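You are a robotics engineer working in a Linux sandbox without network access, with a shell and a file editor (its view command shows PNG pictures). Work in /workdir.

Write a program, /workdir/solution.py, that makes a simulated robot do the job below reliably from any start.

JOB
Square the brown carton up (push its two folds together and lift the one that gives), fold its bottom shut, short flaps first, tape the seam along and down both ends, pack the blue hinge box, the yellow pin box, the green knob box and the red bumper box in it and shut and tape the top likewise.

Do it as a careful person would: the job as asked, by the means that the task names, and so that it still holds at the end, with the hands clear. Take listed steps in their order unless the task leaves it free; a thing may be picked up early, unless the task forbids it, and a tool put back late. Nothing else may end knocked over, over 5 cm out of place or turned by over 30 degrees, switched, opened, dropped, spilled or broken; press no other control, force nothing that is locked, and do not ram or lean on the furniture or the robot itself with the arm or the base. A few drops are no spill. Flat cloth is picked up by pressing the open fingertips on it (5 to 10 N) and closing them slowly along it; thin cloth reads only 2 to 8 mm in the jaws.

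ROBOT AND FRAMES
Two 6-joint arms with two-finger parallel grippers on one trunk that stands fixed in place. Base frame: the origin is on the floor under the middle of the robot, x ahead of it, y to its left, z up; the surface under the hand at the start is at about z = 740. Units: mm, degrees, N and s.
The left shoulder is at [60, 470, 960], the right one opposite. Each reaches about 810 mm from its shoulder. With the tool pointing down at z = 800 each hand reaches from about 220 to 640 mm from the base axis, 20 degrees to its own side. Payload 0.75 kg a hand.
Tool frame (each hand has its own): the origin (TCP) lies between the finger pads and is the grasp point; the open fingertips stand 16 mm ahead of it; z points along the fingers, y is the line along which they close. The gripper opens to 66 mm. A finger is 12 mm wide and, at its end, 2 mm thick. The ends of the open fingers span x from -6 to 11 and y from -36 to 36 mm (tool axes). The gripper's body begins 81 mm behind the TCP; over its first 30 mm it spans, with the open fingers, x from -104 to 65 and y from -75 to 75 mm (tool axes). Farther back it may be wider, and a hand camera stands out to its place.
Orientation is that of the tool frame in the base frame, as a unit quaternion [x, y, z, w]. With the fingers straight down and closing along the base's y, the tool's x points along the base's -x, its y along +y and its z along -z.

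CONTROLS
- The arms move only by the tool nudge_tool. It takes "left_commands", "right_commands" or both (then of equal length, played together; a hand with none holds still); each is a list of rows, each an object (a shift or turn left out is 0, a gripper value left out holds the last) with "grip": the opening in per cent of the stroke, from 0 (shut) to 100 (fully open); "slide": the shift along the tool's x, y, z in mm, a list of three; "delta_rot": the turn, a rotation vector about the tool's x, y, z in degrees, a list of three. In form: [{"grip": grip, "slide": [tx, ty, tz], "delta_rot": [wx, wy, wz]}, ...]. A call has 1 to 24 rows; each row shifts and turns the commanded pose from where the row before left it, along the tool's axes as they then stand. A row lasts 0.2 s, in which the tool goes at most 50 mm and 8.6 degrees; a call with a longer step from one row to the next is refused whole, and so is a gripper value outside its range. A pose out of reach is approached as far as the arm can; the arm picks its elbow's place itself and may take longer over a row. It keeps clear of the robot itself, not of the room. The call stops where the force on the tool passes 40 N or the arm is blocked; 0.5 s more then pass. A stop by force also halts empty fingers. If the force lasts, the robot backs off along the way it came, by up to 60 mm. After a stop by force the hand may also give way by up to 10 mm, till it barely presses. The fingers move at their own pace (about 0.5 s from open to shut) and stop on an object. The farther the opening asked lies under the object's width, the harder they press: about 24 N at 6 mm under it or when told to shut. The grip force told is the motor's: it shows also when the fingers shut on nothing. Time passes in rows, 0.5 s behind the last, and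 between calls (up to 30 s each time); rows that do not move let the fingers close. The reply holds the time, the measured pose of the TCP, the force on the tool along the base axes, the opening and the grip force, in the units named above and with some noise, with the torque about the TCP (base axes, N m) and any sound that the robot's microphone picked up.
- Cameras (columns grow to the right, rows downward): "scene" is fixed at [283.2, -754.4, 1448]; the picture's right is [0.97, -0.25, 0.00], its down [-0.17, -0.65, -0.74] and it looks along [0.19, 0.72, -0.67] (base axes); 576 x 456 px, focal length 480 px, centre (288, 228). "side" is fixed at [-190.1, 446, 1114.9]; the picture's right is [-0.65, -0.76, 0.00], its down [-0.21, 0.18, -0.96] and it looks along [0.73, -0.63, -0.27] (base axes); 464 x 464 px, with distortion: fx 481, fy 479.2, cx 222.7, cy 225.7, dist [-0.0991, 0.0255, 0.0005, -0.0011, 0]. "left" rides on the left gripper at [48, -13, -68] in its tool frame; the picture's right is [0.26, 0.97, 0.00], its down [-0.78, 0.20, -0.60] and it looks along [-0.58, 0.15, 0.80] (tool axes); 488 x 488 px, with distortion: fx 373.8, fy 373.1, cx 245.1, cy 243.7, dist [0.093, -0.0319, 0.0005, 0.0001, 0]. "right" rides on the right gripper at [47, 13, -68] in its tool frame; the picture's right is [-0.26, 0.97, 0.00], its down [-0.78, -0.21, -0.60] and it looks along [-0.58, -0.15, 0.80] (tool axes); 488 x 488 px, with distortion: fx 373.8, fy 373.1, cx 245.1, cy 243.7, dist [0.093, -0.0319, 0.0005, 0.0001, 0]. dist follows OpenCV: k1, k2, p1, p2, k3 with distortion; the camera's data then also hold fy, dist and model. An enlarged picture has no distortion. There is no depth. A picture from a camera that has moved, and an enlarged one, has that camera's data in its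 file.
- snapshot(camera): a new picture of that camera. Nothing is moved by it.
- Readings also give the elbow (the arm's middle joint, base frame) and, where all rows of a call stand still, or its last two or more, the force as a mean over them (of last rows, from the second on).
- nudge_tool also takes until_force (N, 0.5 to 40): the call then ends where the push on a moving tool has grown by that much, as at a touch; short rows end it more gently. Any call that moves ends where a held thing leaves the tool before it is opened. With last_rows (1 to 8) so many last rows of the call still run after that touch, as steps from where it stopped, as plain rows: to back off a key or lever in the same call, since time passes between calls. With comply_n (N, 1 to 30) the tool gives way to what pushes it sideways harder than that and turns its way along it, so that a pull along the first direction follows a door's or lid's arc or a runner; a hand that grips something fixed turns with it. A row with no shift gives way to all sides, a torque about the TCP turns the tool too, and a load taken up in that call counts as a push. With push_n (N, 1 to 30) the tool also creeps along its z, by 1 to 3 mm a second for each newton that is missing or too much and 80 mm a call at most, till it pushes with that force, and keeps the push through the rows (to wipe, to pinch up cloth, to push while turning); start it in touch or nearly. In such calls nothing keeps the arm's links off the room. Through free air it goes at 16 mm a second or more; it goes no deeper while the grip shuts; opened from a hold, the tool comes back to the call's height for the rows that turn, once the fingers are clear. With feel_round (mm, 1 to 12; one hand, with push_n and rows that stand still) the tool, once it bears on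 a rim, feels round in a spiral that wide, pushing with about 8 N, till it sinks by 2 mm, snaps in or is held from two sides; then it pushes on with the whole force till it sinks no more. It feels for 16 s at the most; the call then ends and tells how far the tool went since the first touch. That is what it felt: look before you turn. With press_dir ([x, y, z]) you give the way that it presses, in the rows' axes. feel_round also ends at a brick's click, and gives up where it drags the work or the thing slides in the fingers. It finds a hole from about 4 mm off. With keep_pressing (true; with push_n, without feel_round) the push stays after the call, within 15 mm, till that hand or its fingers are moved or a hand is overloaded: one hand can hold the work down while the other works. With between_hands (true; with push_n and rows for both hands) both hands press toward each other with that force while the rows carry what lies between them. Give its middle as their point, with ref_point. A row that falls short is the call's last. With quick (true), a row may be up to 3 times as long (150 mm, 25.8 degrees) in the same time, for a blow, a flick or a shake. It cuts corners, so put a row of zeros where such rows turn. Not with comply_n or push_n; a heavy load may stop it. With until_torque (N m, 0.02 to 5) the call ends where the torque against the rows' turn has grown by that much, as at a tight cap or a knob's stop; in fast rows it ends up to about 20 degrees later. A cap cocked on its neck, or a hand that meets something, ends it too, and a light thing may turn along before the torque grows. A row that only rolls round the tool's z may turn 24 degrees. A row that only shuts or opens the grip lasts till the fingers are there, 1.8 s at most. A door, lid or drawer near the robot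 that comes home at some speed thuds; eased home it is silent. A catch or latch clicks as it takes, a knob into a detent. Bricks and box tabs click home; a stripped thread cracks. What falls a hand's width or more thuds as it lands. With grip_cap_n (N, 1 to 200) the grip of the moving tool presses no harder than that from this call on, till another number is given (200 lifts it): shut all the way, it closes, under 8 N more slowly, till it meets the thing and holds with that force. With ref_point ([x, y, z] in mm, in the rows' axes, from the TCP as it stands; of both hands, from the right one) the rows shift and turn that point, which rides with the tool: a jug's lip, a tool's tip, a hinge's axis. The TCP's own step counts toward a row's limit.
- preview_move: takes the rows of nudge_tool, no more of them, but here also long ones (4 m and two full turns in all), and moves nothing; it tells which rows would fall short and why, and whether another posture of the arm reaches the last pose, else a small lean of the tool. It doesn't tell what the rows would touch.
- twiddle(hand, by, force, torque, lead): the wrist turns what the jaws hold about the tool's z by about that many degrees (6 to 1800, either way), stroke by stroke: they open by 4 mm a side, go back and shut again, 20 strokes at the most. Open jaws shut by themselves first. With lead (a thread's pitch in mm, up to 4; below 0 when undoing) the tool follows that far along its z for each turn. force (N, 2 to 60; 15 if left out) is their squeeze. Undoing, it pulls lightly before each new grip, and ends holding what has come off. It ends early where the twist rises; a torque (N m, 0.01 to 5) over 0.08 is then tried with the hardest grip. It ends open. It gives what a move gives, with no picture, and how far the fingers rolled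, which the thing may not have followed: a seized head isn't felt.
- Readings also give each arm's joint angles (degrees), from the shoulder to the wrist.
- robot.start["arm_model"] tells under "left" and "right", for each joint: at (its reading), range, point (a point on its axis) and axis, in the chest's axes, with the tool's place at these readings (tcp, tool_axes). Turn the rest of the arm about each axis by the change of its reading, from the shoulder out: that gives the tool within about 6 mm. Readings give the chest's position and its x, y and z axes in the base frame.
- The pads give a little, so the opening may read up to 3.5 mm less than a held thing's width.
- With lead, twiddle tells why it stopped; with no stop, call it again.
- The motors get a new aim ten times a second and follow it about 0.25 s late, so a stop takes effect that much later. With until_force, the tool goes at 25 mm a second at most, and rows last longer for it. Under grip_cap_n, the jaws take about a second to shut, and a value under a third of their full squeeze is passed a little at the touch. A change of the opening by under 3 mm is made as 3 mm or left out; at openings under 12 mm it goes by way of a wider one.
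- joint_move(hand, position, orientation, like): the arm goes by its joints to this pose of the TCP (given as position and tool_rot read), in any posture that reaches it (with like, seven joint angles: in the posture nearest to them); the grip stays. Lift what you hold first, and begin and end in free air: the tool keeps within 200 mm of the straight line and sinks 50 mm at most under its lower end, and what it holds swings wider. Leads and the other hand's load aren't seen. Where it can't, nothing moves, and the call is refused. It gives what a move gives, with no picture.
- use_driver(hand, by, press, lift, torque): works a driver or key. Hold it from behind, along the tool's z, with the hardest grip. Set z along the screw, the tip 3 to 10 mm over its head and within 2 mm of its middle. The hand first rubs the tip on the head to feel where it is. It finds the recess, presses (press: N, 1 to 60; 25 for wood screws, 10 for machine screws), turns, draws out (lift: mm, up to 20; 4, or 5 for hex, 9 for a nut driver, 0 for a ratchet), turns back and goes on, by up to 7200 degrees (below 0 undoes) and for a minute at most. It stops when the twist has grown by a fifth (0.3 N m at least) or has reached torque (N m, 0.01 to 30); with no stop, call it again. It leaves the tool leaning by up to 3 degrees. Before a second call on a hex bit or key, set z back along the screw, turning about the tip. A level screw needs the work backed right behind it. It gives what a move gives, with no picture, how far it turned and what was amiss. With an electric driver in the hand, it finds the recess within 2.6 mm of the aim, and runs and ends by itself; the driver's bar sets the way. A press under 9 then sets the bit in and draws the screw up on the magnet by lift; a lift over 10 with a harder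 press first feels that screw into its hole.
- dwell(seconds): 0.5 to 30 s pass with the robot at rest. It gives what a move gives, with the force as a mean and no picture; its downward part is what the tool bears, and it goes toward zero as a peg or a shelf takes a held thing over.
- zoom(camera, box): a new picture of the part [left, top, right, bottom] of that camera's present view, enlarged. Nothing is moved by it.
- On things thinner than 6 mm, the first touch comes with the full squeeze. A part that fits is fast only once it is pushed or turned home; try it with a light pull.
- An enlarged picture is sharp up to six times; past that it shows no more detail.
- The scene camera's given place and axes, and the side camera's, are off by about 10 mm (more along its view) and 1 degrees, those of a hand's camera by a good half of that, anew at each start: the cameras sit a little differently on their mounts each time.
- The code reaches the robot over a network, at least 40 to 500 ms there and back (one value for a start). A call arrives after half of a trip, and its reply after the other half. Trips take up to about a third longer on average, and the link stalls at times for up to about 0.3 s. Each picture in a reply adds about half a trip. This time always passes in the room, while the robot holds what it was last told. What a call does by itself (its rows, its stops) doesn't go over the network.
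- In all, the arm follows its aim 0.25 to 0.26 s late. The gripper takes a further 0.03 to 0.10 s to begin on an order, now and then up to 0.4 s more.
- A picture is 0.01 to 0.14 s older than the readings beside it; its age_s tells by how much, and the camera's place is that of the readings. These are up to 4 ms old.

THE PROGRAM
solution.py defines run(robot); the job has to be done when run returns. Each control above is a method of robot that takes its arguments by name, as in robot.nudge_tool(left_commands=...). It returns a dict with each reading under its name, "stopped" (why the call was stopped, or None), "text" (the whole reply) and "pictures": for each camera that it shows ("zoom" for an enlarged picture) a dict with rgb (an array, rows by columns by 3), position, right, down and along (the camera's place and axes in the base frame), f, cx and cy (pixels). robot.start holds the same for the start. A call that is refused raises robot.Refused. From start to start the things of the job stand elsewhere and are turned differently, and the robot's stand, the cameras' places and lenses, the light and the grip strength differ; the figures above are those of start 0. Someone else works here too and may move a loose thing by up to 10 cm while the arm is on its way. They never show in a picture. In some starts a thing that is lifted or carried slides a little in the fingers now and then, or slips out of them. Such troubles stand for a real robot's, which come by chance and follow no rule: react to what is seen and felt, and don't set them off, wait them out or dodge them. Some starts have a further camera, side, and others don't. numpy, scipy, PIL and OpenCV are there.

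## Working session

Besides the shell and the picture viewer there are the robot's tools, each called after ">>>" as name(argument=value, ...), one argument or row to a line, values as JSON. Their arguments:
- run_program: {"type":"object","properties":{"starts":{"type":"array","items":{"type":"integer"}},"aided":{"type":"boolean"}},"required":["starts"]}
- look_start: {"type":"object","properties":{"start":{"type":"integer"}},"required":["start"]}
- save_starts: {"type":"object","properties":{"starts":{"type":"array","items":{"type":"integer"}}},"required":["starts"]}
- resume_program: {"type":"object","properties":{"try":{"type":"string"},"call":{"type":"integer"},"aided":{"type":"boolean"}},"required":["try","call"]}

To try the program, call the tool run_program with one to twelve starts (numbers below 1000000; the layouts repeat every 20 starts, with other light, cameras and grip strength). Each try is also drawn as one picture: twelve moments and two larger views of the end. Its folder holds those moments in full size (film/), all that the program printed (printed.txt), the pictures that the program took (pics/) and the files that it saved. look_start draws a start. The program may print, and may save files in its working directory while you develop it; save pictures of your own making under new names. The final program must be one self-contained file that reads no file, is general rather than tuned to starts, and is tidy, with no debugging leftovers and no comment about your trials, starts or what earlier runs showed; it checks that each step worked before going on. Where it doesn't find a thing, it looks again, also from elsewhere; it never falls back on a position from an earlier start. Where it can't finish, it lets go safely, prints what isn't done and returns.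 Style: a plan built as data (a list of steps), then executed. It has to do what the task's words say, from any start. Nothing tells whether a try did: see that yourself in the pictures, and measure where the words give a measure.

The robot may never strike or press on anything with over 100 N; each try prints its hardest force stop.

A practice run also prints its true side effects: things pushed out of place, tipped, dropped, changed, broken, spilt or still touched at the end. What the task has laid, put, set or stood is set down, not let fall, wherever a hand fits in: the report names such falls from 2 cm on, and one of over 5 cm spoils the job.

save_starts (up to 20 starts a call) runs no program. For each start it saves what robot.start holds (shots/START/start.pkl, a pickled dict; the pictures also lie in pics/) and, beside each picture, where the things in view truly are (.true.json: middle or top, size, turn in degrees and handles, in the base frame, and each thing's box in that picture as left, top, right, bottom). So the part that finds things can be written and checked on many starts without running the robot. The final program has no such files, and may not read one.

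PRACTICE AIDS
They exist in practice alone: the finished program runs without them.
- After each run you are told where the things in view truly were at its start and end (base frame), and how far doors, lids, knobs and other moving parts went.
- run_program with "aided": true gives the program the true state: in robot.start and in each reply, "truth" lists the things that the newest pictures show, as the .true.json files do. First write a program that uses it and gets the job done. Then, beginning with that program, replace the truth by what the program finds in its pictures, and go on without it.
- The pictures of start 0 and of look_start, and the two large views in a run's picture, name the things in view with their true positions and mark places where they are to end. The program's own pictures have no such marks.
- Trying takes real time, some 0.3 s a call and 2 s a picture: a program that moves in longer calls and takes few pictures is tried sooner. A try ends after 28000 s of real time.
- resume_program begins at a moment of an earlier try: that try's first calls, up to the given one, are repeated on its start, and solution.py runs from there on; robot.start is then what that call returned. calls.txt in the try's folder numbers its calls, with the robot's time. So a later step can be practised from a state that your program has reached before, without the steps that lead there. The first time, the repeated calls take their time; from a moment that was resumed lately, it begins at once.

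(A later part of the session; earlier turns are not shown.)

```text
Done: the carton is packed and taped at both ends.

start 1088: the program ran to its end; ended at 1437 s after 683 calls; force stops 0; side effects: none; picture: runs/118_start1088/film.png
truly, at the start (base frame, mm): brown carton middle [413.0, -171.0, 742.0], turned -100.0 degrees; blue hinge box middle [396.0, 189.0, 769.0], turned -90.0 degrees; brown carton inside top [369.0, -164.0, 828.0], turned -100.0 degrees; yellow pin box middle [397.0, 74.0, 764.0], turned -90.0 degrees; green knob box middle [486.0, 189.0, 769.0], turned -90.0 degrees; red bumper box middle [487.0, 74.0, 761.0], turned -90.0 degrees; spares board middle [442.0, 134.0, 744.0], turned -90.0 degrees; brown carton back bottom flap middle [291.0, -323.0, 752.0], turned to 0.0 degrees (shut 90.0, open 0.0); brown carton front bottom flap middle [321.0, -155.0, 742.0], turned to 0.0 degrees (shut 90.0, open 0.0); brown carton back wall middle [384.0, -339.0, 752.0], turned to 178.0 degrees (shut 90.0, open 0.0); brown carton left bottom flap middle [330.0, -121.0, 749.0], turned to 0.0 degrees (shut 90.0, open 0.0); brown carton left wall middle [419.0, -137.0, 749.0], turned to 2.0 degrees (shut 90.0, open 0.0); brown carton right bottom flap middle [289.0, -358.0, 745.0], turned to -0.0 degrees (shut 90.0, open 0.0); brown carton right wall middle [378.0, -374.0, 745.0], turned to 2.0 degrees (shut 90.0, open 0.0); brown carton back top flap middle [476.0, -355.0, 752.0], turned to 0.0 degrees (shut 90.0, open 0.0); brown carton front top flap middle [505.0, -188.0, 742.0], turned to 0.0 degrees (shut 90.0, open 0.0)
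truly, at the end (base frame, mm): brown carton middle [457.0, -144.0, 792.0], turned -51.0 degrees; blue hinge box middle [398.0, -161.0, 766.0], turned -50.0 degrees; brown carton inside top [390.0, -199.0, 748.0], turned -51.0 degrees; yellow pin box middle [400.0, -276.0, 762.0], turned -45.0 degrees; green knob box middle [350.0, -207.0, 766.0], turned -50.0 degrees; red bumper box middle [452.0, -229.0, 760.0], turned -51.0 degrees; red tape gun middle [479.0, -582.0, 769.0], turned 6.0 degrees; brown carton right top flap middle [440.0, -262.0, 839.0], turned to 90.0 degrees (shut 90.0, open 0.0); brown carton right wall middle [468.0, -295.0, 792.0], turned to 88.4 degrees (shut 90.0, open 0.0); brown carton back top flap middle [359.0, -230.0, 843.0], turned to 90.2 degrees (shut 90.0, open 0.0); carton leaflet middle [710.0, -234.0, 873.0], turned -88.0 degrees; brown carton right bottom flap middle [440.0, -262.0, 745.0], turned to 89.7 degrees (shut 90.0, open 0.0); brown carton front top flap middle [423.0, -171.0, 843.0], turned to 90.3 degrees (shut 90.0, open 0.0); brown carton back wall middle [325.0, -258.0, 792.0], turned to 91.6 degrees (shut 90.0, open 0.0); brown carton back bottom flap middle [359.0, -230.0, 742.0], turned to 90.0 degrees (shut 90.0, open 0.0); spares board middle [441.0, 134.0, 744.0], turned -90.0 degrees
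truly, parts that move: brown carton back bottom flap turns from 90 (shut) to 0 (open) degrees: 0 at the start, -0.4 to 90.4 on the way, 90 at the end; brown carton front bottom flap turns from 90 (shut) to 0 (open) degrees: 0 at the start, -0.3 to 90.3 on the way, 90 at the end; brown carton back wall turns from 90 (shut) to 0 (open) degrees: 178 at the start, 45 to 178 on the way, 91.6 at the end; brown carton left bottom flap turns from 90 (shut) to 0 (open) degrees: 0 at the start, 0 to 127.7 on the way, 89.7 at the end; brown carton left wall turns from 90 (shut) to 0 (open) degrees: 2 at the start, 2 to 135 on the way, 88.4 at the end; brown carton right bottom flap turns from 90 (shut) to 0 (open) degrees: -0 at the start, -0 to 132.4 on the way, 89.7 at the end; brown carton right wall turns from 90 (shut) to 0 (open) degrees: 2 at the start, 2 to 135 on the way, 88.4 at the end; brown carton back top flap turns from 90 (shut) to 0 (open) degrees: 0 at the start, -6.5 to 90.3 on the way, 90.2 at the end
Done: the carton is packed and taped at both ends.

start 1109: the program ran to its end; ended at 1267 s after 721 calls; force stops 0; side effects: none; picture: runs/118_start1109/film.png
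truly, at the start (base frame, mm): brown carton middle [419.0, -130.0, 742.0], turned -91.0 degrees; blue hinge box middle [395.0, 188.0, 769.0], turned -91.0 degrees; brown carton inside top [375.0, -129.0, 828.0], turned -91.0 degrees; yellow pin box middle [392.0, 73.0, 764.0], turned -91.0 degrees; green knob box middle [484.0, 186.0, 769.0], turned -91.0 degrees; red bumper box middle [482.0, 71.0, 761.0], turned -91.0 degrees; spares board middle [438.0, 132.0, 744.0], turned -91.0 degrees; brown carton left bottom flap middle [330.0, -93.0, 749.0], turned to 0.0 degrees (shut 90.0, open 0.0); brown carton front bottom flap middle [326.0, -128.0, 742.0], turned to 0.0 degrees (shut 90.0, open 0.0); brown carton left wall middle [420.0, -95.0, 749.0], turned to 2.0 degrees (shut 90.0, open 0.0); brown carton back bottom flap middle [322.0, -298.0, 752.0], turned to 0.0 degrees (shut 90.0, open 0.0); brown carton left top flap middle [510.0, -96.0, 749.0], turned to 0.0 degrees (shut 90.0, open 0.0); brown carton back wall middle [416.0, -300.0, 752.0], turned to 178.0 degrees (shut 90.0, open 0.0); brown carton front top flap middle [513.0, -132.0, 742.0], turned to 0.0 degrees (shut 90.0, open 0.0); brown carton back top flap middle [510.0, -301.0, 752.0], turned to 0.0 degrees (shut 90.0, open 0.0); brown carton right top flap middle [505.0, -336.0, 745.0], turned to -0.0 degrees (shut 90.0, open 0.0)
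truly, at the end (base frame, mm): brown carton middle [465.0, -155.0, 792.0], turned -52.0 degrees; blue hinge box middle [409.0, -172.0, 766.0], turned -49.0 degrees; brown carton inside top [396.0, -207.0, 748.0], turned -52.0 degrees; yellow pin box middle [406.0, -283.0, 762.0], turned -47.0 degrees; green knob box middle [358.0, -215.0, 766.0], turned -52.0 degrees; red bumper box middle [465.0, -244.0, 760.0], turned -52.0 degrees; red tape gun middle [481.0, -603.0, 769.0], turned 30.0 degrees; brown carton right top flap middle [444.0, -271.0, 839.0], turned to 90.0 degrees (shut 90.0, open 0.0); brown carton right wall middle [471.0, -305.0, 792.0], turned to 88.9 degrees (shut 90.0, open 0.0); brown carton back top flap middle [363.0, -237.0, 843.0], turned to 90.2 degrees (shut 90.0, open 0.0); carton leaflet middle [711.0, -227.0, 873.0], turned -95.0 degrees; brown carton front top flap middle [431.0, -181.0, 843.0], turned to 90.3 degrees (shut 90.0, open 0.0); brown carton back wall middle [329.0, -263.0, 792.0], turned to 91.1 degrees (shut 90.0, open 0.0); spares board middle [438.0, 132.0, 744.0], turned -91.0 degrees; brown carton back bottom flap middle [363.0, -237.0, 742.0], turned to 90.0 degrees (shut 90.0, open 0.0)
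truly, parts that move: brown carton left bottom flap turns from 90 (shut) to 0 (open) degrees: 0 at the start, 0 to 128.6 on the way, 89.7 at the end; brown carton front bottom flap turns from 90 (shut) to 0 (open) degrees: 0 at the start, -0.6 to 90.3 on the way, 90 at the end; brown carton left wall turns from 90 (shut) to 0 (open) degrees: 2 at the start, 2 to 135 on the way, 88.9 at the end; brown carton back bottom flap turns from 90 (shut) to 0 (open) degrees: 0 at the start, -1 to 90.4 on the way, 90 at the end; brown carton left top flap turns from 90 (shut) to 0 (open) degrees: 0 at the start, -1.3 to 125.1 on the way, 90 at the end; brown carton back wall turns from 90 (shut) to 0 (open) degrees: 178 at the start, 45 to 178 on the way, 91.1 at the end; brown carton front top flap turns from 90 (shut) to 0 (open) degrees: 0 at the start, -2.7 to 90.5 on the way, 90.3 at the end; brown carton back top flap turns from 90 (shut) to 0 (open) degrees: 0 at the start, -7.7 to 90.3 on the way, 90.2 at the end
Done: the carton is packed and taped at both ends.

start 1130: the program ran to its end; ended at 1566 s after 745 calls; force stops 0; side effects: none; picture: runs/118_start1130/film.png
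truly, at the start (base frame, mm): brown carton middle [416.0, -170.0, 742.0], turned -76.0 degrees; blue hinge box middle [395.0, 180.0, 769.0], turned -90.0 degrees; brown carton inside top [372.0, -181.0, 828.0], turned -76.0 degrees; yellow pin box middle [395.0, 65.0, 764.0], turned -90.0 degrees; green knob box middle [485.0, 180.0, 769.0], turned -90.0 degrees; red bumper box middle [485.0, 65.0, 761.0], turned -90.0 degrees; spares board middle [440.0, 125.0, 744.0], turned -90.0 degrees; brown carton left bottom flap middle [320.0, -158.0, 749.0], turned to 0.0 degrees (shut 90.0, open 0.0); brown carton front bottom flap middle [325.0, -193.0, 742.0], turned to 0.0 degrees (shut 90.0, open 0.0); brown carton left wall middle [407.0, -136.0, 749.0], turned to 2.0 degrees (shut 90.0, open 0.0); brown carton left top flap middle [494.0, -114.0, 749.0], turned to 0.0 degrees (shut 90.0, open 0.0); brown carton back bottom flap middle [366.0, -358.0, 752.0], turned to 0.0 degrees (shut 90.0, open 0.0); brown carton front top flap middle [507.0, -148.0, 742.0], turned to 0.0 degrees (shut 90.0, open 0.0); brown carton back wall middle [457.0, -335.0, 752.0], turned to 178.0 degrees (shut 90.0, open 0.0); brown carton right bottom flap middle [378.0, -391.0, 745.0], turned to -0.0 degrees (shut 90.0, open 0.0); brown carton right wall middle [466.0, -369.0, 745.0], turned to 2.0 degrees (shut 90.0, open 0.0)
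truly, at the end (base frame, mm): brown carton middle [461.0, -148.0, 792.0], turned -50.0 degrees; blue hinge box middle [407.0, -165.0, 766.0], turned -48.0 degrees; brown carton inside top [395.0, -204.0, 748.0], turned -50.0 degrees; yellow pin box middle [409.0, -282.0, 762.0], turned -44.0 degrees; green knob box middle [359.0, -212.0, 766.0], turned -51.0 degrees; red bumper box middle [463.0, -236.0, 760.0], turned -50.0 degrees; red tape gun middle [483.0, -566.0, 769.0], turned 1.0 degrees; brown carton right top flap middle [446.0, -267.0, 839.0], turned to 90.0 degrees (shut 90.0, open 0.0); brown carton right wall middle [475.0, -300.0, 792.0], turned to 88.0 degrees (shut 90.0, open 0.0); brown carton back top flap middle [365.0, -236.0, 843.0], turned to 90.2 degrees (shut 90.0, open 0.0); brown carton front top flap middle [428.0, -176.0, 843.0], turned to 90.3 degrees (shut 90.0, open 0.0); brown carton right bottom flap middle [446.0, -267.0, 745.0], turned to 89.7 degrees (shut 90.0, open 0.0); brown carton back wall middle [332.0, -264.0, 792.0], turned to 92.0 degrees (shut 90.0, open 0.0); carton leaflet middle [755.0, -230.0, 873.0], turned -76.0 degrees; brown carton back bottom flap middle [365.0, -236.0, 742.0], turned to 90.0 degrees (shut 90.0, open 0.0); brown carton left top flap middle [347.0, -145.0, 839.0], turned to 90.0 degrees (shut 90.0, open 0.0)
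truly, parts that move: brown carton left bottom flap turns from 90 (shut) to 0 (open) degrees: 0 at the start, 0 to 128.2 on the way, 89.7 at the end; brown carton front bottom flap turns from 90 (shut) to 0 (open) degrees: 0 at the start, -0.7 to 90.3 on the way, 90 at the end; brown carton left wall turns from 90 (shut) to 0 (open) degrees: 2 at the start, 2 to 135 on the way, 88 at the end; brown carton left top flap turns from 90 (shut) to 0 (open) degrees: 0 at the start, -0.1 to 125.3 on the way, 90 at the end; brown carton back bottom flap turns from 90 (shut) to 0 (open) degrees: 0 at the start, -1.1 to 90.3 on the way, 90 at the end; brown carton front top flap turns from 90 (shut) to 0 (open) degrees: 0 at the start, -3.8 to 90.4 on the way, 90.3 at the end; brown carton back wall turns from 90 (shut) to 0 (open) degrees: 178 at the start, 45 to 178 on the way, 92 at the end; brown carton right bottom flap turns from 90 (shut) to 0 (open) degrees: -0 at the start, -0 to 132.2 on the way, 89.7 at the end
Could not pack the blue hinge box: stopped in row 7 (right hand): the held thing left the tool; the commanded pose is now the measured one.
Done: the carton is packed and taped at both ends.

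start 1151: the program ran to its end; ended at 1272 s after 702 calls; force stops 0; side effects: none; picture: runs/118_start1151/film.png
truly, at the start (base frame, mm): brown carton middle [444.0, -178.0, 742.0], turned -95.0 degrees; blue hinge box middle [395.0, 180.0, 769.0], turned -90.0 degrees; brown carton inside top [400.0, -174.0, 828.0], turned -95.0 degrees; yellow pin box middle [395.0, 65.0, 764.0], turned -90.0 degrees; green knob box middle [485.0, 180.0, 769.0], turned -90.0 degrees; red bumper box middle [485.0, 65.0, 761.0], turned -90.0 degrees; spares board middle [440.0, 125.0, 744.0], turned -90.0 degrees; brown carton left bottom flap middle [358.0, -135.0, 749.0], turned to 0.0 degrees (shut 90.0, open 0.0); brown carton front bottom flap middle [350.0, -169.0, 742.0], turned to 0.0 degrees (shut 90.0, open 0.0); brown carton left wall middle [447.0, -143.0, 749.0], turned to 2.0 degrees (shut 90.0, open 0.0); brown carton back bottom flap middle [335.0, -339.0, 752.0], turned to 0.0 degrees (shut 90.0, open 0.0); brown carton back wall middle [429.0, -347.0, 752.0], turned to 178.0 degrees (shut 90.0, open 0.0); brown carton left top flap middle [537.0, -151.0, 749.0], turned to 0.0 degrees (shut 90.0, open 0.0); brown carton front top flap middle [537.0, -186.0, 742.0], turned to 0.0 degrees (shut 90.0, open 0.0); brown carton right bottom flap middle [336.0, -374.0, 745.0], turned to -0.0 degrees (shut 90.0, open 0.0); brown carton right wall middle [425.0, -382.0, 745.0], turned to 2.0 degrees (shut 90.0, open 0.0)
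truly, at the end (base frame, mm): brown carton middle [449.0, -144.0, 792.0], turned -50.0 degrees; blue hinge box middle [390.0, -163.0, 766.0], turned -49.0 degrees; brown carton inside top [382.0, -200.0, 748.0], turned -50.0 degrees; yellow pin box middle [395.0, -273.0, 762.0], turned -49.0 degrees; green knob box middle [344.0, -207.0, 766.0], turned -54.0 degrees; red bumper box middle [448.0, -228.0, 760.0], turned -50.0 degrees; red tape gun middle [475.0, -555.0, 769.0], turned 10.0 degrees; brown carton right top flap middle [433.0, -264.0, 839.0], turned to 90.0 degrees (shut 90.0, open 0.0); brown carton right wall middle [462.0, -296.0, 792.0], turned to 87.9 degrees (shut 90.0, open 0.0); brown carton back top flap middle [353.0, -233.0, 843.0], turned to 90.2 degrees (shut 90.0, open 0.0); brown carton front top flap middle [416.0, -172.0, 843.0], turned to 90.3 degrees (shut 90.0, open 0.0); brown carton back wall middle [319.0, -260.0, 792.0], turned to 92.1 degrees (shut 90.0, open 0.0); carton leaflet middle [746.0, -216.0, 873.0], turned -104.0 degrees; brown carton back bottom flap middle [353.0, -233.0, 742.0], turned to 90.0 degrees (shut 90.0, open 0.0); brown carton left top flap middle [335.0, -141.0, 839.0], turned to 90.0 degrees (shut 90.0, open 0.0); brown carton front bottom flap middle [416.0, -172.0, 742.0], turned to 90.0 degrees (shut 90.0, open 0.0)
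truly, parts that move: brown carton left bottom flap turns from 90 (shut) to 0 (open) degrees: 0 at the start, 0 to 128.3 on the way, 89.7 at the end; brown carton front bottom flap turns from 90 (shut) to 0 (open) degrees: 0 at the start, -0.7 to 90.3 on the way, 90 at the end; brown carton left wall turns from 90 (shut) to 0 (open) degrees: 2 at the start, 2 to 135 on the way, 87.9 at the end; brown carton back bottom flap turns from 90 (shut) to 0 (open) degrees: 0 at the start, -1.5 to 90.3 on the way, 90 at the end; brown carton back wall turns from 90 (shut) to 0 (open) degrees: 178 at the start, 45 to 178 on the way, 92.1 at the end; brown carton left top flap turns from 90 (shut) to 0 (open) degrees: 0 at the start, 0 to 125.2 on the way, 90 at the end; brown carton front top flap turns from 90 (shut) to 0 (open) degrees: 0 at the start, -4.7 to 90.4 on the way, 90.3 at the end; brown carton right bottom flap turns from 90 (shut) to 0 (open) degrees: -0 at the start, -0 to 132.5 on the way, 89.7 at the end
Could not pack the blue hinge box: stopped in row 4 (right hand): the held thing left the tool; the commanded pose is now the measured one.
Done: the carton is packed and taped at both ends.

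start 1172: the program ran to its end; ended at 742 s after 379 calls; force stops 0; side effects: none; picture: runs/118_start1172/film.png
truly, at the start (base frame, mm): brown carton middle [465.0, -182.0, 742.0], turned -89.0 degrees; blue hinge box middle [392.0, 183.0, 769.0], turned -87.0 degrees; brown carton inside top [420.0, -183.0, 828.0], turned -89.0 degrees; yellow pin box middle [397.0, 68.0, 764.0], turned -87.0 degrees; green knob box middle [482.0, 187.0, 769.0], turned -87.0 degrees; red bumper box middle [487.0, 72.0, 761.0], turned -87.0 degrees; brown carton front bottom flap middle [371.0, -184.0, 742.0], turned to 0.0 degrees (shut 90.0, open 0.0); brown carton left bottom flap middle [374.0, -149.0, 749.0], turned to 0.0 degrees (shut 90.0, open 0.0); spares board middle [439.0, 130.0, 744.0], turned -87.0 degrees; brown carton back bottom flap middle [374.0, -354.0, 752.0], turned to 0.0 degrees (shut 90.0, open 0.0); brown carton left wall middle [464.0, -147.0, 749.0], turned to 2.0 degrees (shut 90.0, open 0.0); brown carton right bottom flap middle [378.0, -389.0, 745.0], turned to -0.0 degrees (shut 90.0, open 0.0); brown carton back wall middle [468.0, -352.0, 752.0], turned to 178.0 degrees (shut 90.0, open 0.0); brown carton right wall middle [468.0, -387.0, 745.0], turned to 2.0 degrees (shut 90.0, open 0.0); brown carton left top flap middle [554.0, -145.0, 749.0], turned to 0.0 degrees (shut 90.0, open 0.0); brown carton front top flap middle [559.0, -181.0, 742.0], turned to 0.0 degrees (shut 90.0, open 0.0)
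truly, at the end (base frame, mm): brown carton middle [307.0, -247.0, 876.0], turned -52.0 degrees; blue hinge box middle [392.0, 183.0, 769.0], turned -87.0 degrees; brown carton inside top [376.0, -194.0, 921.0], turned -52.0 degrees; yellow pin box middle [397.0, 68.0, 764.0], turned -87.0 degrees; green knob box middle [482.0, 187.0, 769.0], turned -87.0 degrees; red bumper box middle [487.0, 72.0, 761.0], turned -87.0 degrees; brown carton front bottom flap middle [342.0, -221.0, 927.0], turned to 90.3 degrees (shut 90.0, open 0.0); brown carton right bottom flap middle [427.0, -258.0, 923.0], turned to 90.0 degrees (shut 90.0, open 0.0); brown carton right wall middle [453.0, -293.0, 876.0], turned to 87.9 degrees (shut 90.0, open 0.0); brown carton back bottom flap middle [414.0, -172.0, 927.0], turned to 90.3 degrees (shut 90.0, open 0.0); brown carton left bottom flap middle [328.0, -135.0, 923.0], turned to 90.0 degrees (shut 90.0, open 0.0); brown carton front top flap middle [308.0, -247.0, 783.0], turned to 1.7 degrees (shut 90.0, open 0.0); brown carton right top flap middle [452.0, -293.0, 787.0], turned to -0.0 degrees (shut 90.0, open 0.0); brown carton back wall middle [448.0, -146.0, 876.0], turned to 92.1 degrees (shut 90.0, open 0.0); brown carton left wall middle [303.0, -100.0, 876.0], turned to 87.9 degrees (shut 90.0, open 0.0); brown carton left top flap middle [303.0, -100.0, 787.0], turned to 0.0 degrees (shut 90.0, open 0.0)
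truly, parts that move: brown carton front bottom flap turns from 90 (shut) to 0 (open) degrees: 0 at the start, -0.8 to 90.3 on the way, 90.3 at the end; brown carton left bottom flap turns from 90 (shut) to 0 (open) degrees: 0 at the start, 0 to 125.2 on the way, 90 at the end; brown carton back bottom flap turns from 90 (shut) to 0 (open) degrees: 0 at the start, -1.6 to 90.3 on the way, 90.3 at the end; brown carton left wall turns from 90 (shut) to 0 (open) degrees: 2 at the start, 2 to 135 on the way, 87.9 at the end; brown carton right bottom flap turns from 90 (shut) to 0 (open) degrees: -0 at the start, -0 to 132.5 on the way, 90 at the end; brown carton back wall turns from 90 (shut) to 0 (open) degrees: 178 at the start, 45 to 178 on the way, 92.1 at the end; brown carton right wall turns from 90 (shut) to 0 (open) degrees: 2 at the start, 2 to 135 on the way, 87.9 at the end; brown carton left top flap turns from 90 (shut) to 0 (open) degrees: 0 at the start, 0 to 0 on the way, 0 at the end
Could not tape the bottom's seam: the tape does not take on the seam.
Could not take the tape gun: the right hand cannot reach [ 664. -466.  853.].
Could not take the tape gun: the right hand cannot reach [ 660. -460.  853.].
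Could not take the tape gun: the right hand cannot reach [ 653. -453.  852.].
Could not take the tape gun: the right hand cannot reach [ 675. -446.  853.].
Could not take the tape gun: the right hand cannot reach [ 669. -441.  853.].
Not done: hold the bottom shut; take the tape gun; tape the bottom's first end; tape the bottom's seam; tape the bottom's last end; put the tape gun back; check the bottom's tape; see that the tape gun lies where it did; lay the carton on its side; stand it on its bottom; bring the carton into place; look at the boxes; pack the blue hinge box; pack the yellow pin box; pack the green knob box; pack the red bumper box; look at the packed carton; fold the top's short flaps; bring the carton into place; hold the top's short flaps flat; fold the top's far flap; fold the top's near flap; hold the top shut; take the tape gun; tape the top's first end; tape the top's seam; tape the top's last end; put the tape gun back; check the top's tape; see that the tape gun lies where it did

start 1193: the program ran to its end; ended at 1276 s after 690 calls; force stops 0; side effects: none; picture: runs/118_start1193/film.png
truly, at the start (base frame, mm): brown carton middle [466.0, -177.0, 742.0], turned -92.0 degrees; blue hinge box middle [425.0, 196.0, 769.0], turned -104.0 degrees; brown carton inside top [421.0, -176.0, 828.0], turned -92.0 degrees; yellow pin box middle [397.0, 85.0, 764.0], turned -104.0 degrees; green knob box middle [512.0, 174.0, 769.0], turned -104.0 degrees; red bumper box middle [484.0, 62.0, 761.0], turned -104.0 degrees; brown carton front bottom flap middle [372.0, -175.0, 742.0], turned to 0.0 degrees (shut 90.0, open 0.0); brown carton left bottom flap middle [377.0, -140.0, 749.0], turned to 0.0 degrees (shut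 90.0, open 0.0); brown carton back bottom flap middle [367.0, -345.0, 752.0], turned to 0.0 degrees (shut 90.0, open 0.0); brown carton left wall middle [467.0, -142.0, 749.0], turned to 2.0 degrees (shut 90.0, open 0.0); brown carton back wall middle [461.0, -347.0, 752.0], turned to 178.0 degrees (shut 90.0, open 0.0); brown carton right bottom flap middle [370.0, -380.0, 745.0], turned to -0.0 degrees (shut 90.0, open 0.0); spares board middle [455.0, 132.0, 744.0], turned -104.0 degrees; brown carton right wall middle [460.0, -383.0, 745.0], turned to 2.0 degrees (shut 90.0, open 0.0); brown carton left top flap middle [556.0, -145.0, 749.0], turned to 0.0 degrees (shut 90.0, open 0.0); brown carton front top flap middle [559.0, -180.0, 742.0], turned to 0.0 degrees (shut 90.0, open 0.0)
truly, at the end (base frame, mm): brown carton middle [458.0, -143.0, 792.0], turned -50.0 degrees; blue hinge box middle [405.0, -157.0, 766.0], turned -47.0 degrees; brown carton inside top [392.0, -199.0, 748.0], turned -50.0 degrees; yellow pin box middle [406.0, -277.0, 762.0], turned -45.0 degrees; green knob box middle [351.0, -199.0, 767.0], turned -49.0 degrees; red bumper box middle [457.0, -230.0, 760.0], turned -50.0 degrees; red tape gun middle [470.0, -591.0, 769.0], turned 4.0 degrees; brown carton right top flap middle [443.0, -261.0, 839.0], turned to 90.0 degrees (shut 90.0, open 0.0); brown carton right wall middle [472.0, -294.0, 792.0], turned to 88.4 degrees (shut 90.0, open 0.0); brown carton back top flap middle [361.0, -231.0, 843.0], turned to 90.2 degrees (shut 90.0, open 0.0); brown carton right bottom flap middle [443.0, -261.0, 745.0], turned to 89.7 degrees (shut 90.0, open 0.0); brown carton front top flap middle [425.0, -171.0, 843.0], turned to 90.3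 degrees (shut 90.0, open 0.0); brown carton back wall middle [328.0, -258.0, 792.0], turned to 91.6 degrees (shut 90.0, open 0.0); carton leaflet middle [714.0, -207.0, 873.0], turned -86.0 degrees; brown carton back bottom flap middle [361.0, -231.0, 742.0], turned to 90.0 degrees (shut 90.0, open 0.0); spares board middle [455.0, 132.0, 744.0], turned -104.0 degrees
truly, parts that move: brown carton front bottom flap turns from 90 (shut) to 0 (open) degrees: 0 at the start, -0.5 to 90.3 on the way, 90 at the end; brown carton left bottom flap turns from 90 (shut) to 0 (open) degrees: 0 at the start, 0 to 127.9 on the way, 89.7 at the end; brown carton back bottom flap turns from 90 (shut) to 0 (open) degrees: 0 at the start, -0.9 to 90.4 on the way, 90 at the end; brown carton left wall turns from 90 (shut) to 0 (open) degrees: 2 at the start, 2 to 135 on the way, 88.4 at the end; brown carton back wall turns from 90 (shut) to 0 (open) degrees: 178 at the start, 45 to 178 on the way, 91.6 at the end; brown carton right bottom flap turns from 90 (shut) to 0 (open) degrees: -0 at the start, -0 to 132.4 on the way, 89.7 at the end; brown carton right wall turns from 90 (shut) to 0 (open) degrees: 2 at the start, 2 to 135 on the way, 88.4 at the end; brown carton left top flap turns from 90 (shut) to 0 (open) degrees: 0 at the start, -1.1 to 125 on the way, 90 at the end
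Done: the carton is packed and taped at both ends.

start 1214: the program ran to its end; ended at 1371 s after 790 calls; force stops 0; side effects: none; picture: runs/118_start1214/film.png
truly, at the start (base frame, mm): brown carton middle [449.0, -124.0, 742.0], turned -100.0 degrees; blue hinge box middle [388.0, 192.0, 769.0], turned -88.0 degrees; brown carton inside top [406.0, -116.0, 828.0], turned -100.0 degrees; yellow pin box middle [392.0, 77.0, 764.0], turned -88.0 degrees; green knob box middle [478.0, 194.0, 769.0], turned -88.0 degrees; red bumper box middle [482.0, 79.0, 761.0], turned -88.0 degrees; spares board middle [435.0, 138.0, 744.0], turned -88.0 degrees; brown carton back bottom flap middle [327.0, -275.0, 752.0], turned to 0.0 degrees (shut 90.0, open 0.0); brown carton front bottom flap middle [357.0, -107.0, 742.0], turned to 0.0 degrees (shut 90.0, open 0.0); brown carton left bottom flap middle [367.0, -73.0, 749.0], turned to 0.0 degrees (shut 90.0, open 0.0); brown carton right bottom flap middle [324.0, -310.0, 745.0], turned to -0.0 degrees (shut 90.0, open 0.0); brown carton back wall middle [419.0, -291.0, 752.0], turned to 178.0 degrees (shut 90.0, open 0.0); brown carton left wall middle [456.0, -89.0, 749.0], turned to 2.0 degrees (shut 90.0, open 0.0); brown carton right wall middle [413.0, -326.0, 745.0], turned to 2.0 degrees (shut 90.0, open 0.0); brown carton back top flap middle [512.0, -308.0, 752.0], turned to 0.0 degrees (shut 90.0, open 0.0); brown carton front top flap middle [542.0, -141.0, 742.0], turned to 0.0 degrees (shut 90.0, open 0.0)
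truly, at the end (base frame, mm): brown carton middle [462.0, -149.0, 792.0], turned -50.0 degrees; blue hinge box middle [409.0, -169.0, 766.0], turned -49.0 degrees; brown carton inside top [395.0, -204.0, 748.0], turned -50.0 degrees; yellow pin box middle [405.0, -279.0, 762.0], turned -45.0 degrees; green knob box middle [353.0, -211.0, 766.0], turned -52.0 degrees; red bumper box middle [461.0, -237.0, 760.0], turned -50.0 degrees; red tape gun middle [475.0, -555.0, 769.0], turned 12.0 degrees; spares board middle [435.0, 138.0, 744.0], turned -88.0 degrees
truly, parts that move: brown carton back bottom flap turns from 90 (shut) to 0 (open) degrees: 0 at the start, -2.1 to 90.3 on the way, 90 at the end; brown carton front bottom flap turns from 90 (shut) to 0 (open) degrees: 0 at the start, -1.2 to 90.3 on the way, 90 at the end; brown carton left bottom flap turns from 90 (shut) to 0 (open) degrees: 0 at the start, 0 to 125.4 on the way, 89.7 at the end; brown carton right bottom flap turns from 90 (shut) to 0 (open) degrees: -0 at the start, -0 to 132.1 on the way, 89.7 at the end; brown carton back wall turns from 90 (shut) to 0 (open) degrees: 178 at the start, 45 to 178 on the way, 91.3 at the end; brown carton left wall turns from 90 (shut) to 0 (open) degrees: 2 at the start, 2 to 135 on the way, 88.7 at the end; brown carton right wall turns from 90 (shut) to 0 (open) degrees: 2 at the start, 2 to 135 on the way, 88.7 at the end; brown carton back top flap turns from 90 (shut) to 0 (open) degrees: 0 at the start, -6.9 to 90.3 on the way, 90.2 at the end
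Could not pack the blue hinge box: stopped in row 3 (left hand): the held thing left the tool; the commanded pose is now the measured one.
Could not pack the yellow pin box: stopped in row 1 (left hand): the held thing left the tool; the commanded pose is now the measured one.
Done: the carton is packed and taped at both ends.

start 1235: the program ran to its end; ended at 1293 s after 699 calls; force stops 0; side effects: none; picture: runs/118_start1235/film.png
truly, at the start (base frame, mm): brown carton middle [422.0, -169.0, 742.0], turned -105.0 degrees; blue hinge box middle [444.0, 210.0, 769.0], turned -113.0 degrees; brown carton inside top [379.0, -158.0, 828.0], turned -105.0 degrees; yellow pin box middle [399.0, 104.0, 764.0], turned -113.0 degrees; green knob box middle [527.0, 174.0, 769.0], turned -113.0 degrees; red bumper box middle [482.0, 68.0, 761.0], turned -113.0 degrees; spares board middle [464.0, 141.0, 744.0], turned -113.0 degrees; brown carton left bottom flap middle [344.0, -112.0, 749.0], turned to 0.0 degrees (shut 90.0, open 0.0); brown carton left wall middle [431.0, -136.0, 749.0], turned to 2.0 degrees (shut 90.0, open 0.0); brown carton front bottom flap middle [331.0, -145.0, 742.0], turned to 0.0 degrees (shut 90.0, open 0.0); brown carton back bottom flap middle [288.0, -309.0, 752.0], turned to 0.0 degrees (shut 90.0, open 0.0); brown carton back wall middle [378.0, -334.0, 752.0], turned to 178.0 degrees (shut 90.0, open 0.0); brown carton right bottom flap middle [282.0, -344.0, 745.0], turned to -0.0 degrees (shut 90.0, open 0.0); brown carton left top flap middle [518.0, -159.0, 749.0], turned to 0.0 degrees (shut 90.0, open 0.0); brown carton front top flap middle [513.0, -194.0, 742.0], turned to 0.0 degrees (shut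 90.0, open 0.0); brown carton back top flap middle [469.0, -358.0, 752.0], turned to 0.0 degrees (shut 90.0, open 0.0)
truly, at the end (base frame, mm): brown carton middle [459.0, -143.0, 792.0], turned -50.0 degrees; blue hinge box middle [402.0, -157.0, 766.0], turned -49.0 degrees; brown carton inside top [393.0, -199.0, 748.0], turned -50.0 degrees; yellow pin box middle [403.0, -274.0, 762.0], turned -44.0 degrees; green knob box middle [356.0, -207.0, 766.0], turned -50.0 degrees; red bumper box middle [453.0, -228.0, 760.0], turned -49.0 degrees; red tape gun middle [476.0, -576.0, 769.0], turned -3.0 degrees; brown carton right top flap middle [444.0, -261.0, 839.0], turned to 90.0 degrees (shut 90.0, open 0.0); brown carton right wall middle [473.0, -294.0, 792.0], turned to 88.4 degrees (shut 90.0, open 0.0); brown carton back top flap middle [362.0, -231.0, 843.0], turned to 90.2 degrees (shut 90.0, open 0.0); brown carton right bottom flap middle [444.0, -261.0, 745.0], turned to 89.7 degrees (shut 90.0, open 0.0); brown carton front top flap middle [426.0, -171.0, 843.0], turned to 90.3 degrees (shut 90.0, open 0.0); brown carton back wall middle [329.0, -259.0, 792.0], turned to 91.6 degrees (shut 90.0, open 0.0); carton leaflet middle [734.0, -240.0, 873.0], turned -93.0 degrees; brown carton back bottom flap middle [362.0, -231.0, 742.0], turned to 90.0 degrees (shut 90.0, open 0.0); brown carton left top flap middle [344.0, -140.0, 839.0], turned to 90.0 degrees (shut 90.0, open 0.0)
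truly, parts that move: brown carton left bottom flap turns from 90 (shut) to 0 (open) degrees: 0 at the start, 0 to 126.7 on the way, 89.7 at the end; brown carton left wall turns from 90 (shut) to 0 (open) degrees: 2 at the start, 2 to 135 on the way, 88.4 at the end; brown carton front bottom flap turns from 90 (shut) to 0 (open) degrees: 0 at the start, -0.7 to 90.3 on the way, 90 at the end; brown carton back bottom flap turns from 90 (shut) to 0 (open) degrees: 0 at the start, -1.2 to 90.4 on the way, 90 at the end; brown carton back wall turns from 90 (shut) to 0 (open) degrees: 178 at the start, 45 to 178 on the way, 91.6 at the end; brown carton right bottom flap turns from 90 (shut) to 0 (open) degrees: -0 at the start, -0 to 132 on the way, 89.7 at the end; brown carton left top flap turns from 90 (shut) to 0 (open) degrees: 0 at the start, 0 to 125.2 on the way, 90 at the end; brown carton front top flap turns from 90 (shut) to 0 (open) degrees: 0 at the start, -3.7 to 90.3 on the way, 90.3 at the end
Done: the carton is packed and taped at both ends.

start 1256: the program ran to its end; ended at 1392 s after 712 calls; force stops 0; side effects: none; picture: runs/118_start1256/film.png
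truly, at the start (base frame, mm): brown carton middle [463.0, -189.0, 742.0], turned -83.0 degrees; blue hinge box middle [356.0, 166.0, 769.0], turned -69.0 degrees; brown carton inside top [418.0, -194.0, 828.0], turned -83.0 degrees; yellow pin box middle [397.0, 59.0, 764.0], turned -69.0 degrees; green knob box middle [440.0, 199.0, 769.0], turned -69.0 degrees; red bumper box middle [481.0, 92.0, 761.0], turned -69.0 degrees; spares board middle [417.0, 131.0, 744.0], turned -69.0 degrees; brown carton front bottom flap middle [369.0, -200.0, 742.0], turned to 0.0 degrees (shut 90.0, open 0.0); brown carton left bottom flap middle [369.0, -164.0, 749.0], turned to 0.0 degrees (shut 90.0, open 0.0); brown carton back bottom flap middle [389.0, -368.0, 752.0], turned to 0.0 degrees (shut 90.0, open 0.0); brown carton left wall middle [459.0, -154.0, 749.0], turned to 2.0 degrees (shut 90.0, open 0.0); brown carton back wall middle [482.0, -358.0, 752.0], turned to 178.0 degrees (shut 90.0, open 0.0); brown carton right bottom flap middle [397.0, -403.0, 745.0], turned to -0.0 degrees (shut 90.0, open 0.0); brown carton right wall middle [486.0, -393.0, 745.0], turned to 2.0 degrees (shut 90.0, open 0.0); brown carton left top flap middle [548.0, -144.0, 749.0], turned to 0.0 degrees (shut 90.0, open 0.0); brown carton front top flap middle [556.0, -178.0, 742.0], turned to 0.0 degrees (shut 90.0, open 0.0)
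truly, at the end (base frame, mm): brown carton middle [463.0, -148.0, 792.0], turned -50.0 degrees; blue hinge box middle [405.0, -160.0, 766.0], turned -50.0 degrees; brown carton inside top [396.0, -203.0, 748.0], turned -50.0 degrees; yellow pin box middle [405.0, -273.0, 762.0], turned -49.0 degrees; green knob box middle [356.0, -204.0, 766.0], turned -51.0 degrees; red bumper box middle [459.0, -228.0, 760.0], turned -50.0 degrees; red tape gun middle [473.0, -575.0, 769.0], turned 8.0 degrees; brown carton right top flap middle [446.0, -262.0, 839.0], turned to 90.0 degrees (shut 90.0, open 0.0); brown carton right wall middle [473.0, -296.0, 792.0], turned to 91.1 degrees (shut 90.0, open 0.0); brown carton back top flap middle [361.0, -229.0, 843.0], turned to 90.2 degrees (shut 90.0, open 0.0); brown carton front top flap middle [430.0, -175.0, 843.0], turned to 90.3 degrees (shut 90.0, open 0.0); brown carton right bottom flap middle [446.0, -262.0, 745.0], turned to 89.7 degrees (shut 90.0, open 0.0); brown carton back wall middle [328.0, -257.0, 792.0], turned to 88.9 degrees (shut 90.0, open 0.0); carton leaflet middle [732.0, -219.0, 873.0], turned -87.0 degrees; brown carton back bottom flap middle [361.0, -229.0, 742.0], turned to 90.0 degrees (shut 90.0, open 0.0); spares board middle [417.0, 131.0, 744.0], turned -69.0 degrees
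truly, parts that move: brown carton front bottom flap turns from 90 (shut) to 0 (open) degrees: 0 at the start, -0.5 to 90.3 on the way, 90 at the end; brown carton left bottom flap turns from 90 (shut) to 0 (open) degrees: 0 at the start, 0 to 128.6 on the way, 89.7 at the end; brown carton back bottom flap turns from 90 (shut) to 0 (open) degrees: 0 at the start, 0 to 90.5 on the way, 90 at the end; brown carton left wall turns from 90 (shut) to 0 (open) degrees: 2 at the start, 2 to 135 on the way, 91.1 at the end; brown carton back wall turns from 90 (shut) to 0 (open) degrees: 178 at the start, 45 to 178 on the way, 88.9 at the end; brown carton right bottom flap turns from 90 (shut) to 0 (open) degrees: -0 at the start, -0 to 132.7 on the way, 89.7 at the end; brown carton right wall turns from 90 (shut) to 0 (open) degrees: 2 at the start, 2 to 135 on the way, 91.1 at the end; brown carton left top flap turns from 90 (shut) to 0 (open) degrees: 0 at the start, -0.1 to 125.1 on the way, 90 at the end
Could not pack the yellow pin box: stopped in row 5 (right hand): the held thing left the tool; the commanded pose is now the measured one.
Done: the carton is packed and taped at both ends.
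```

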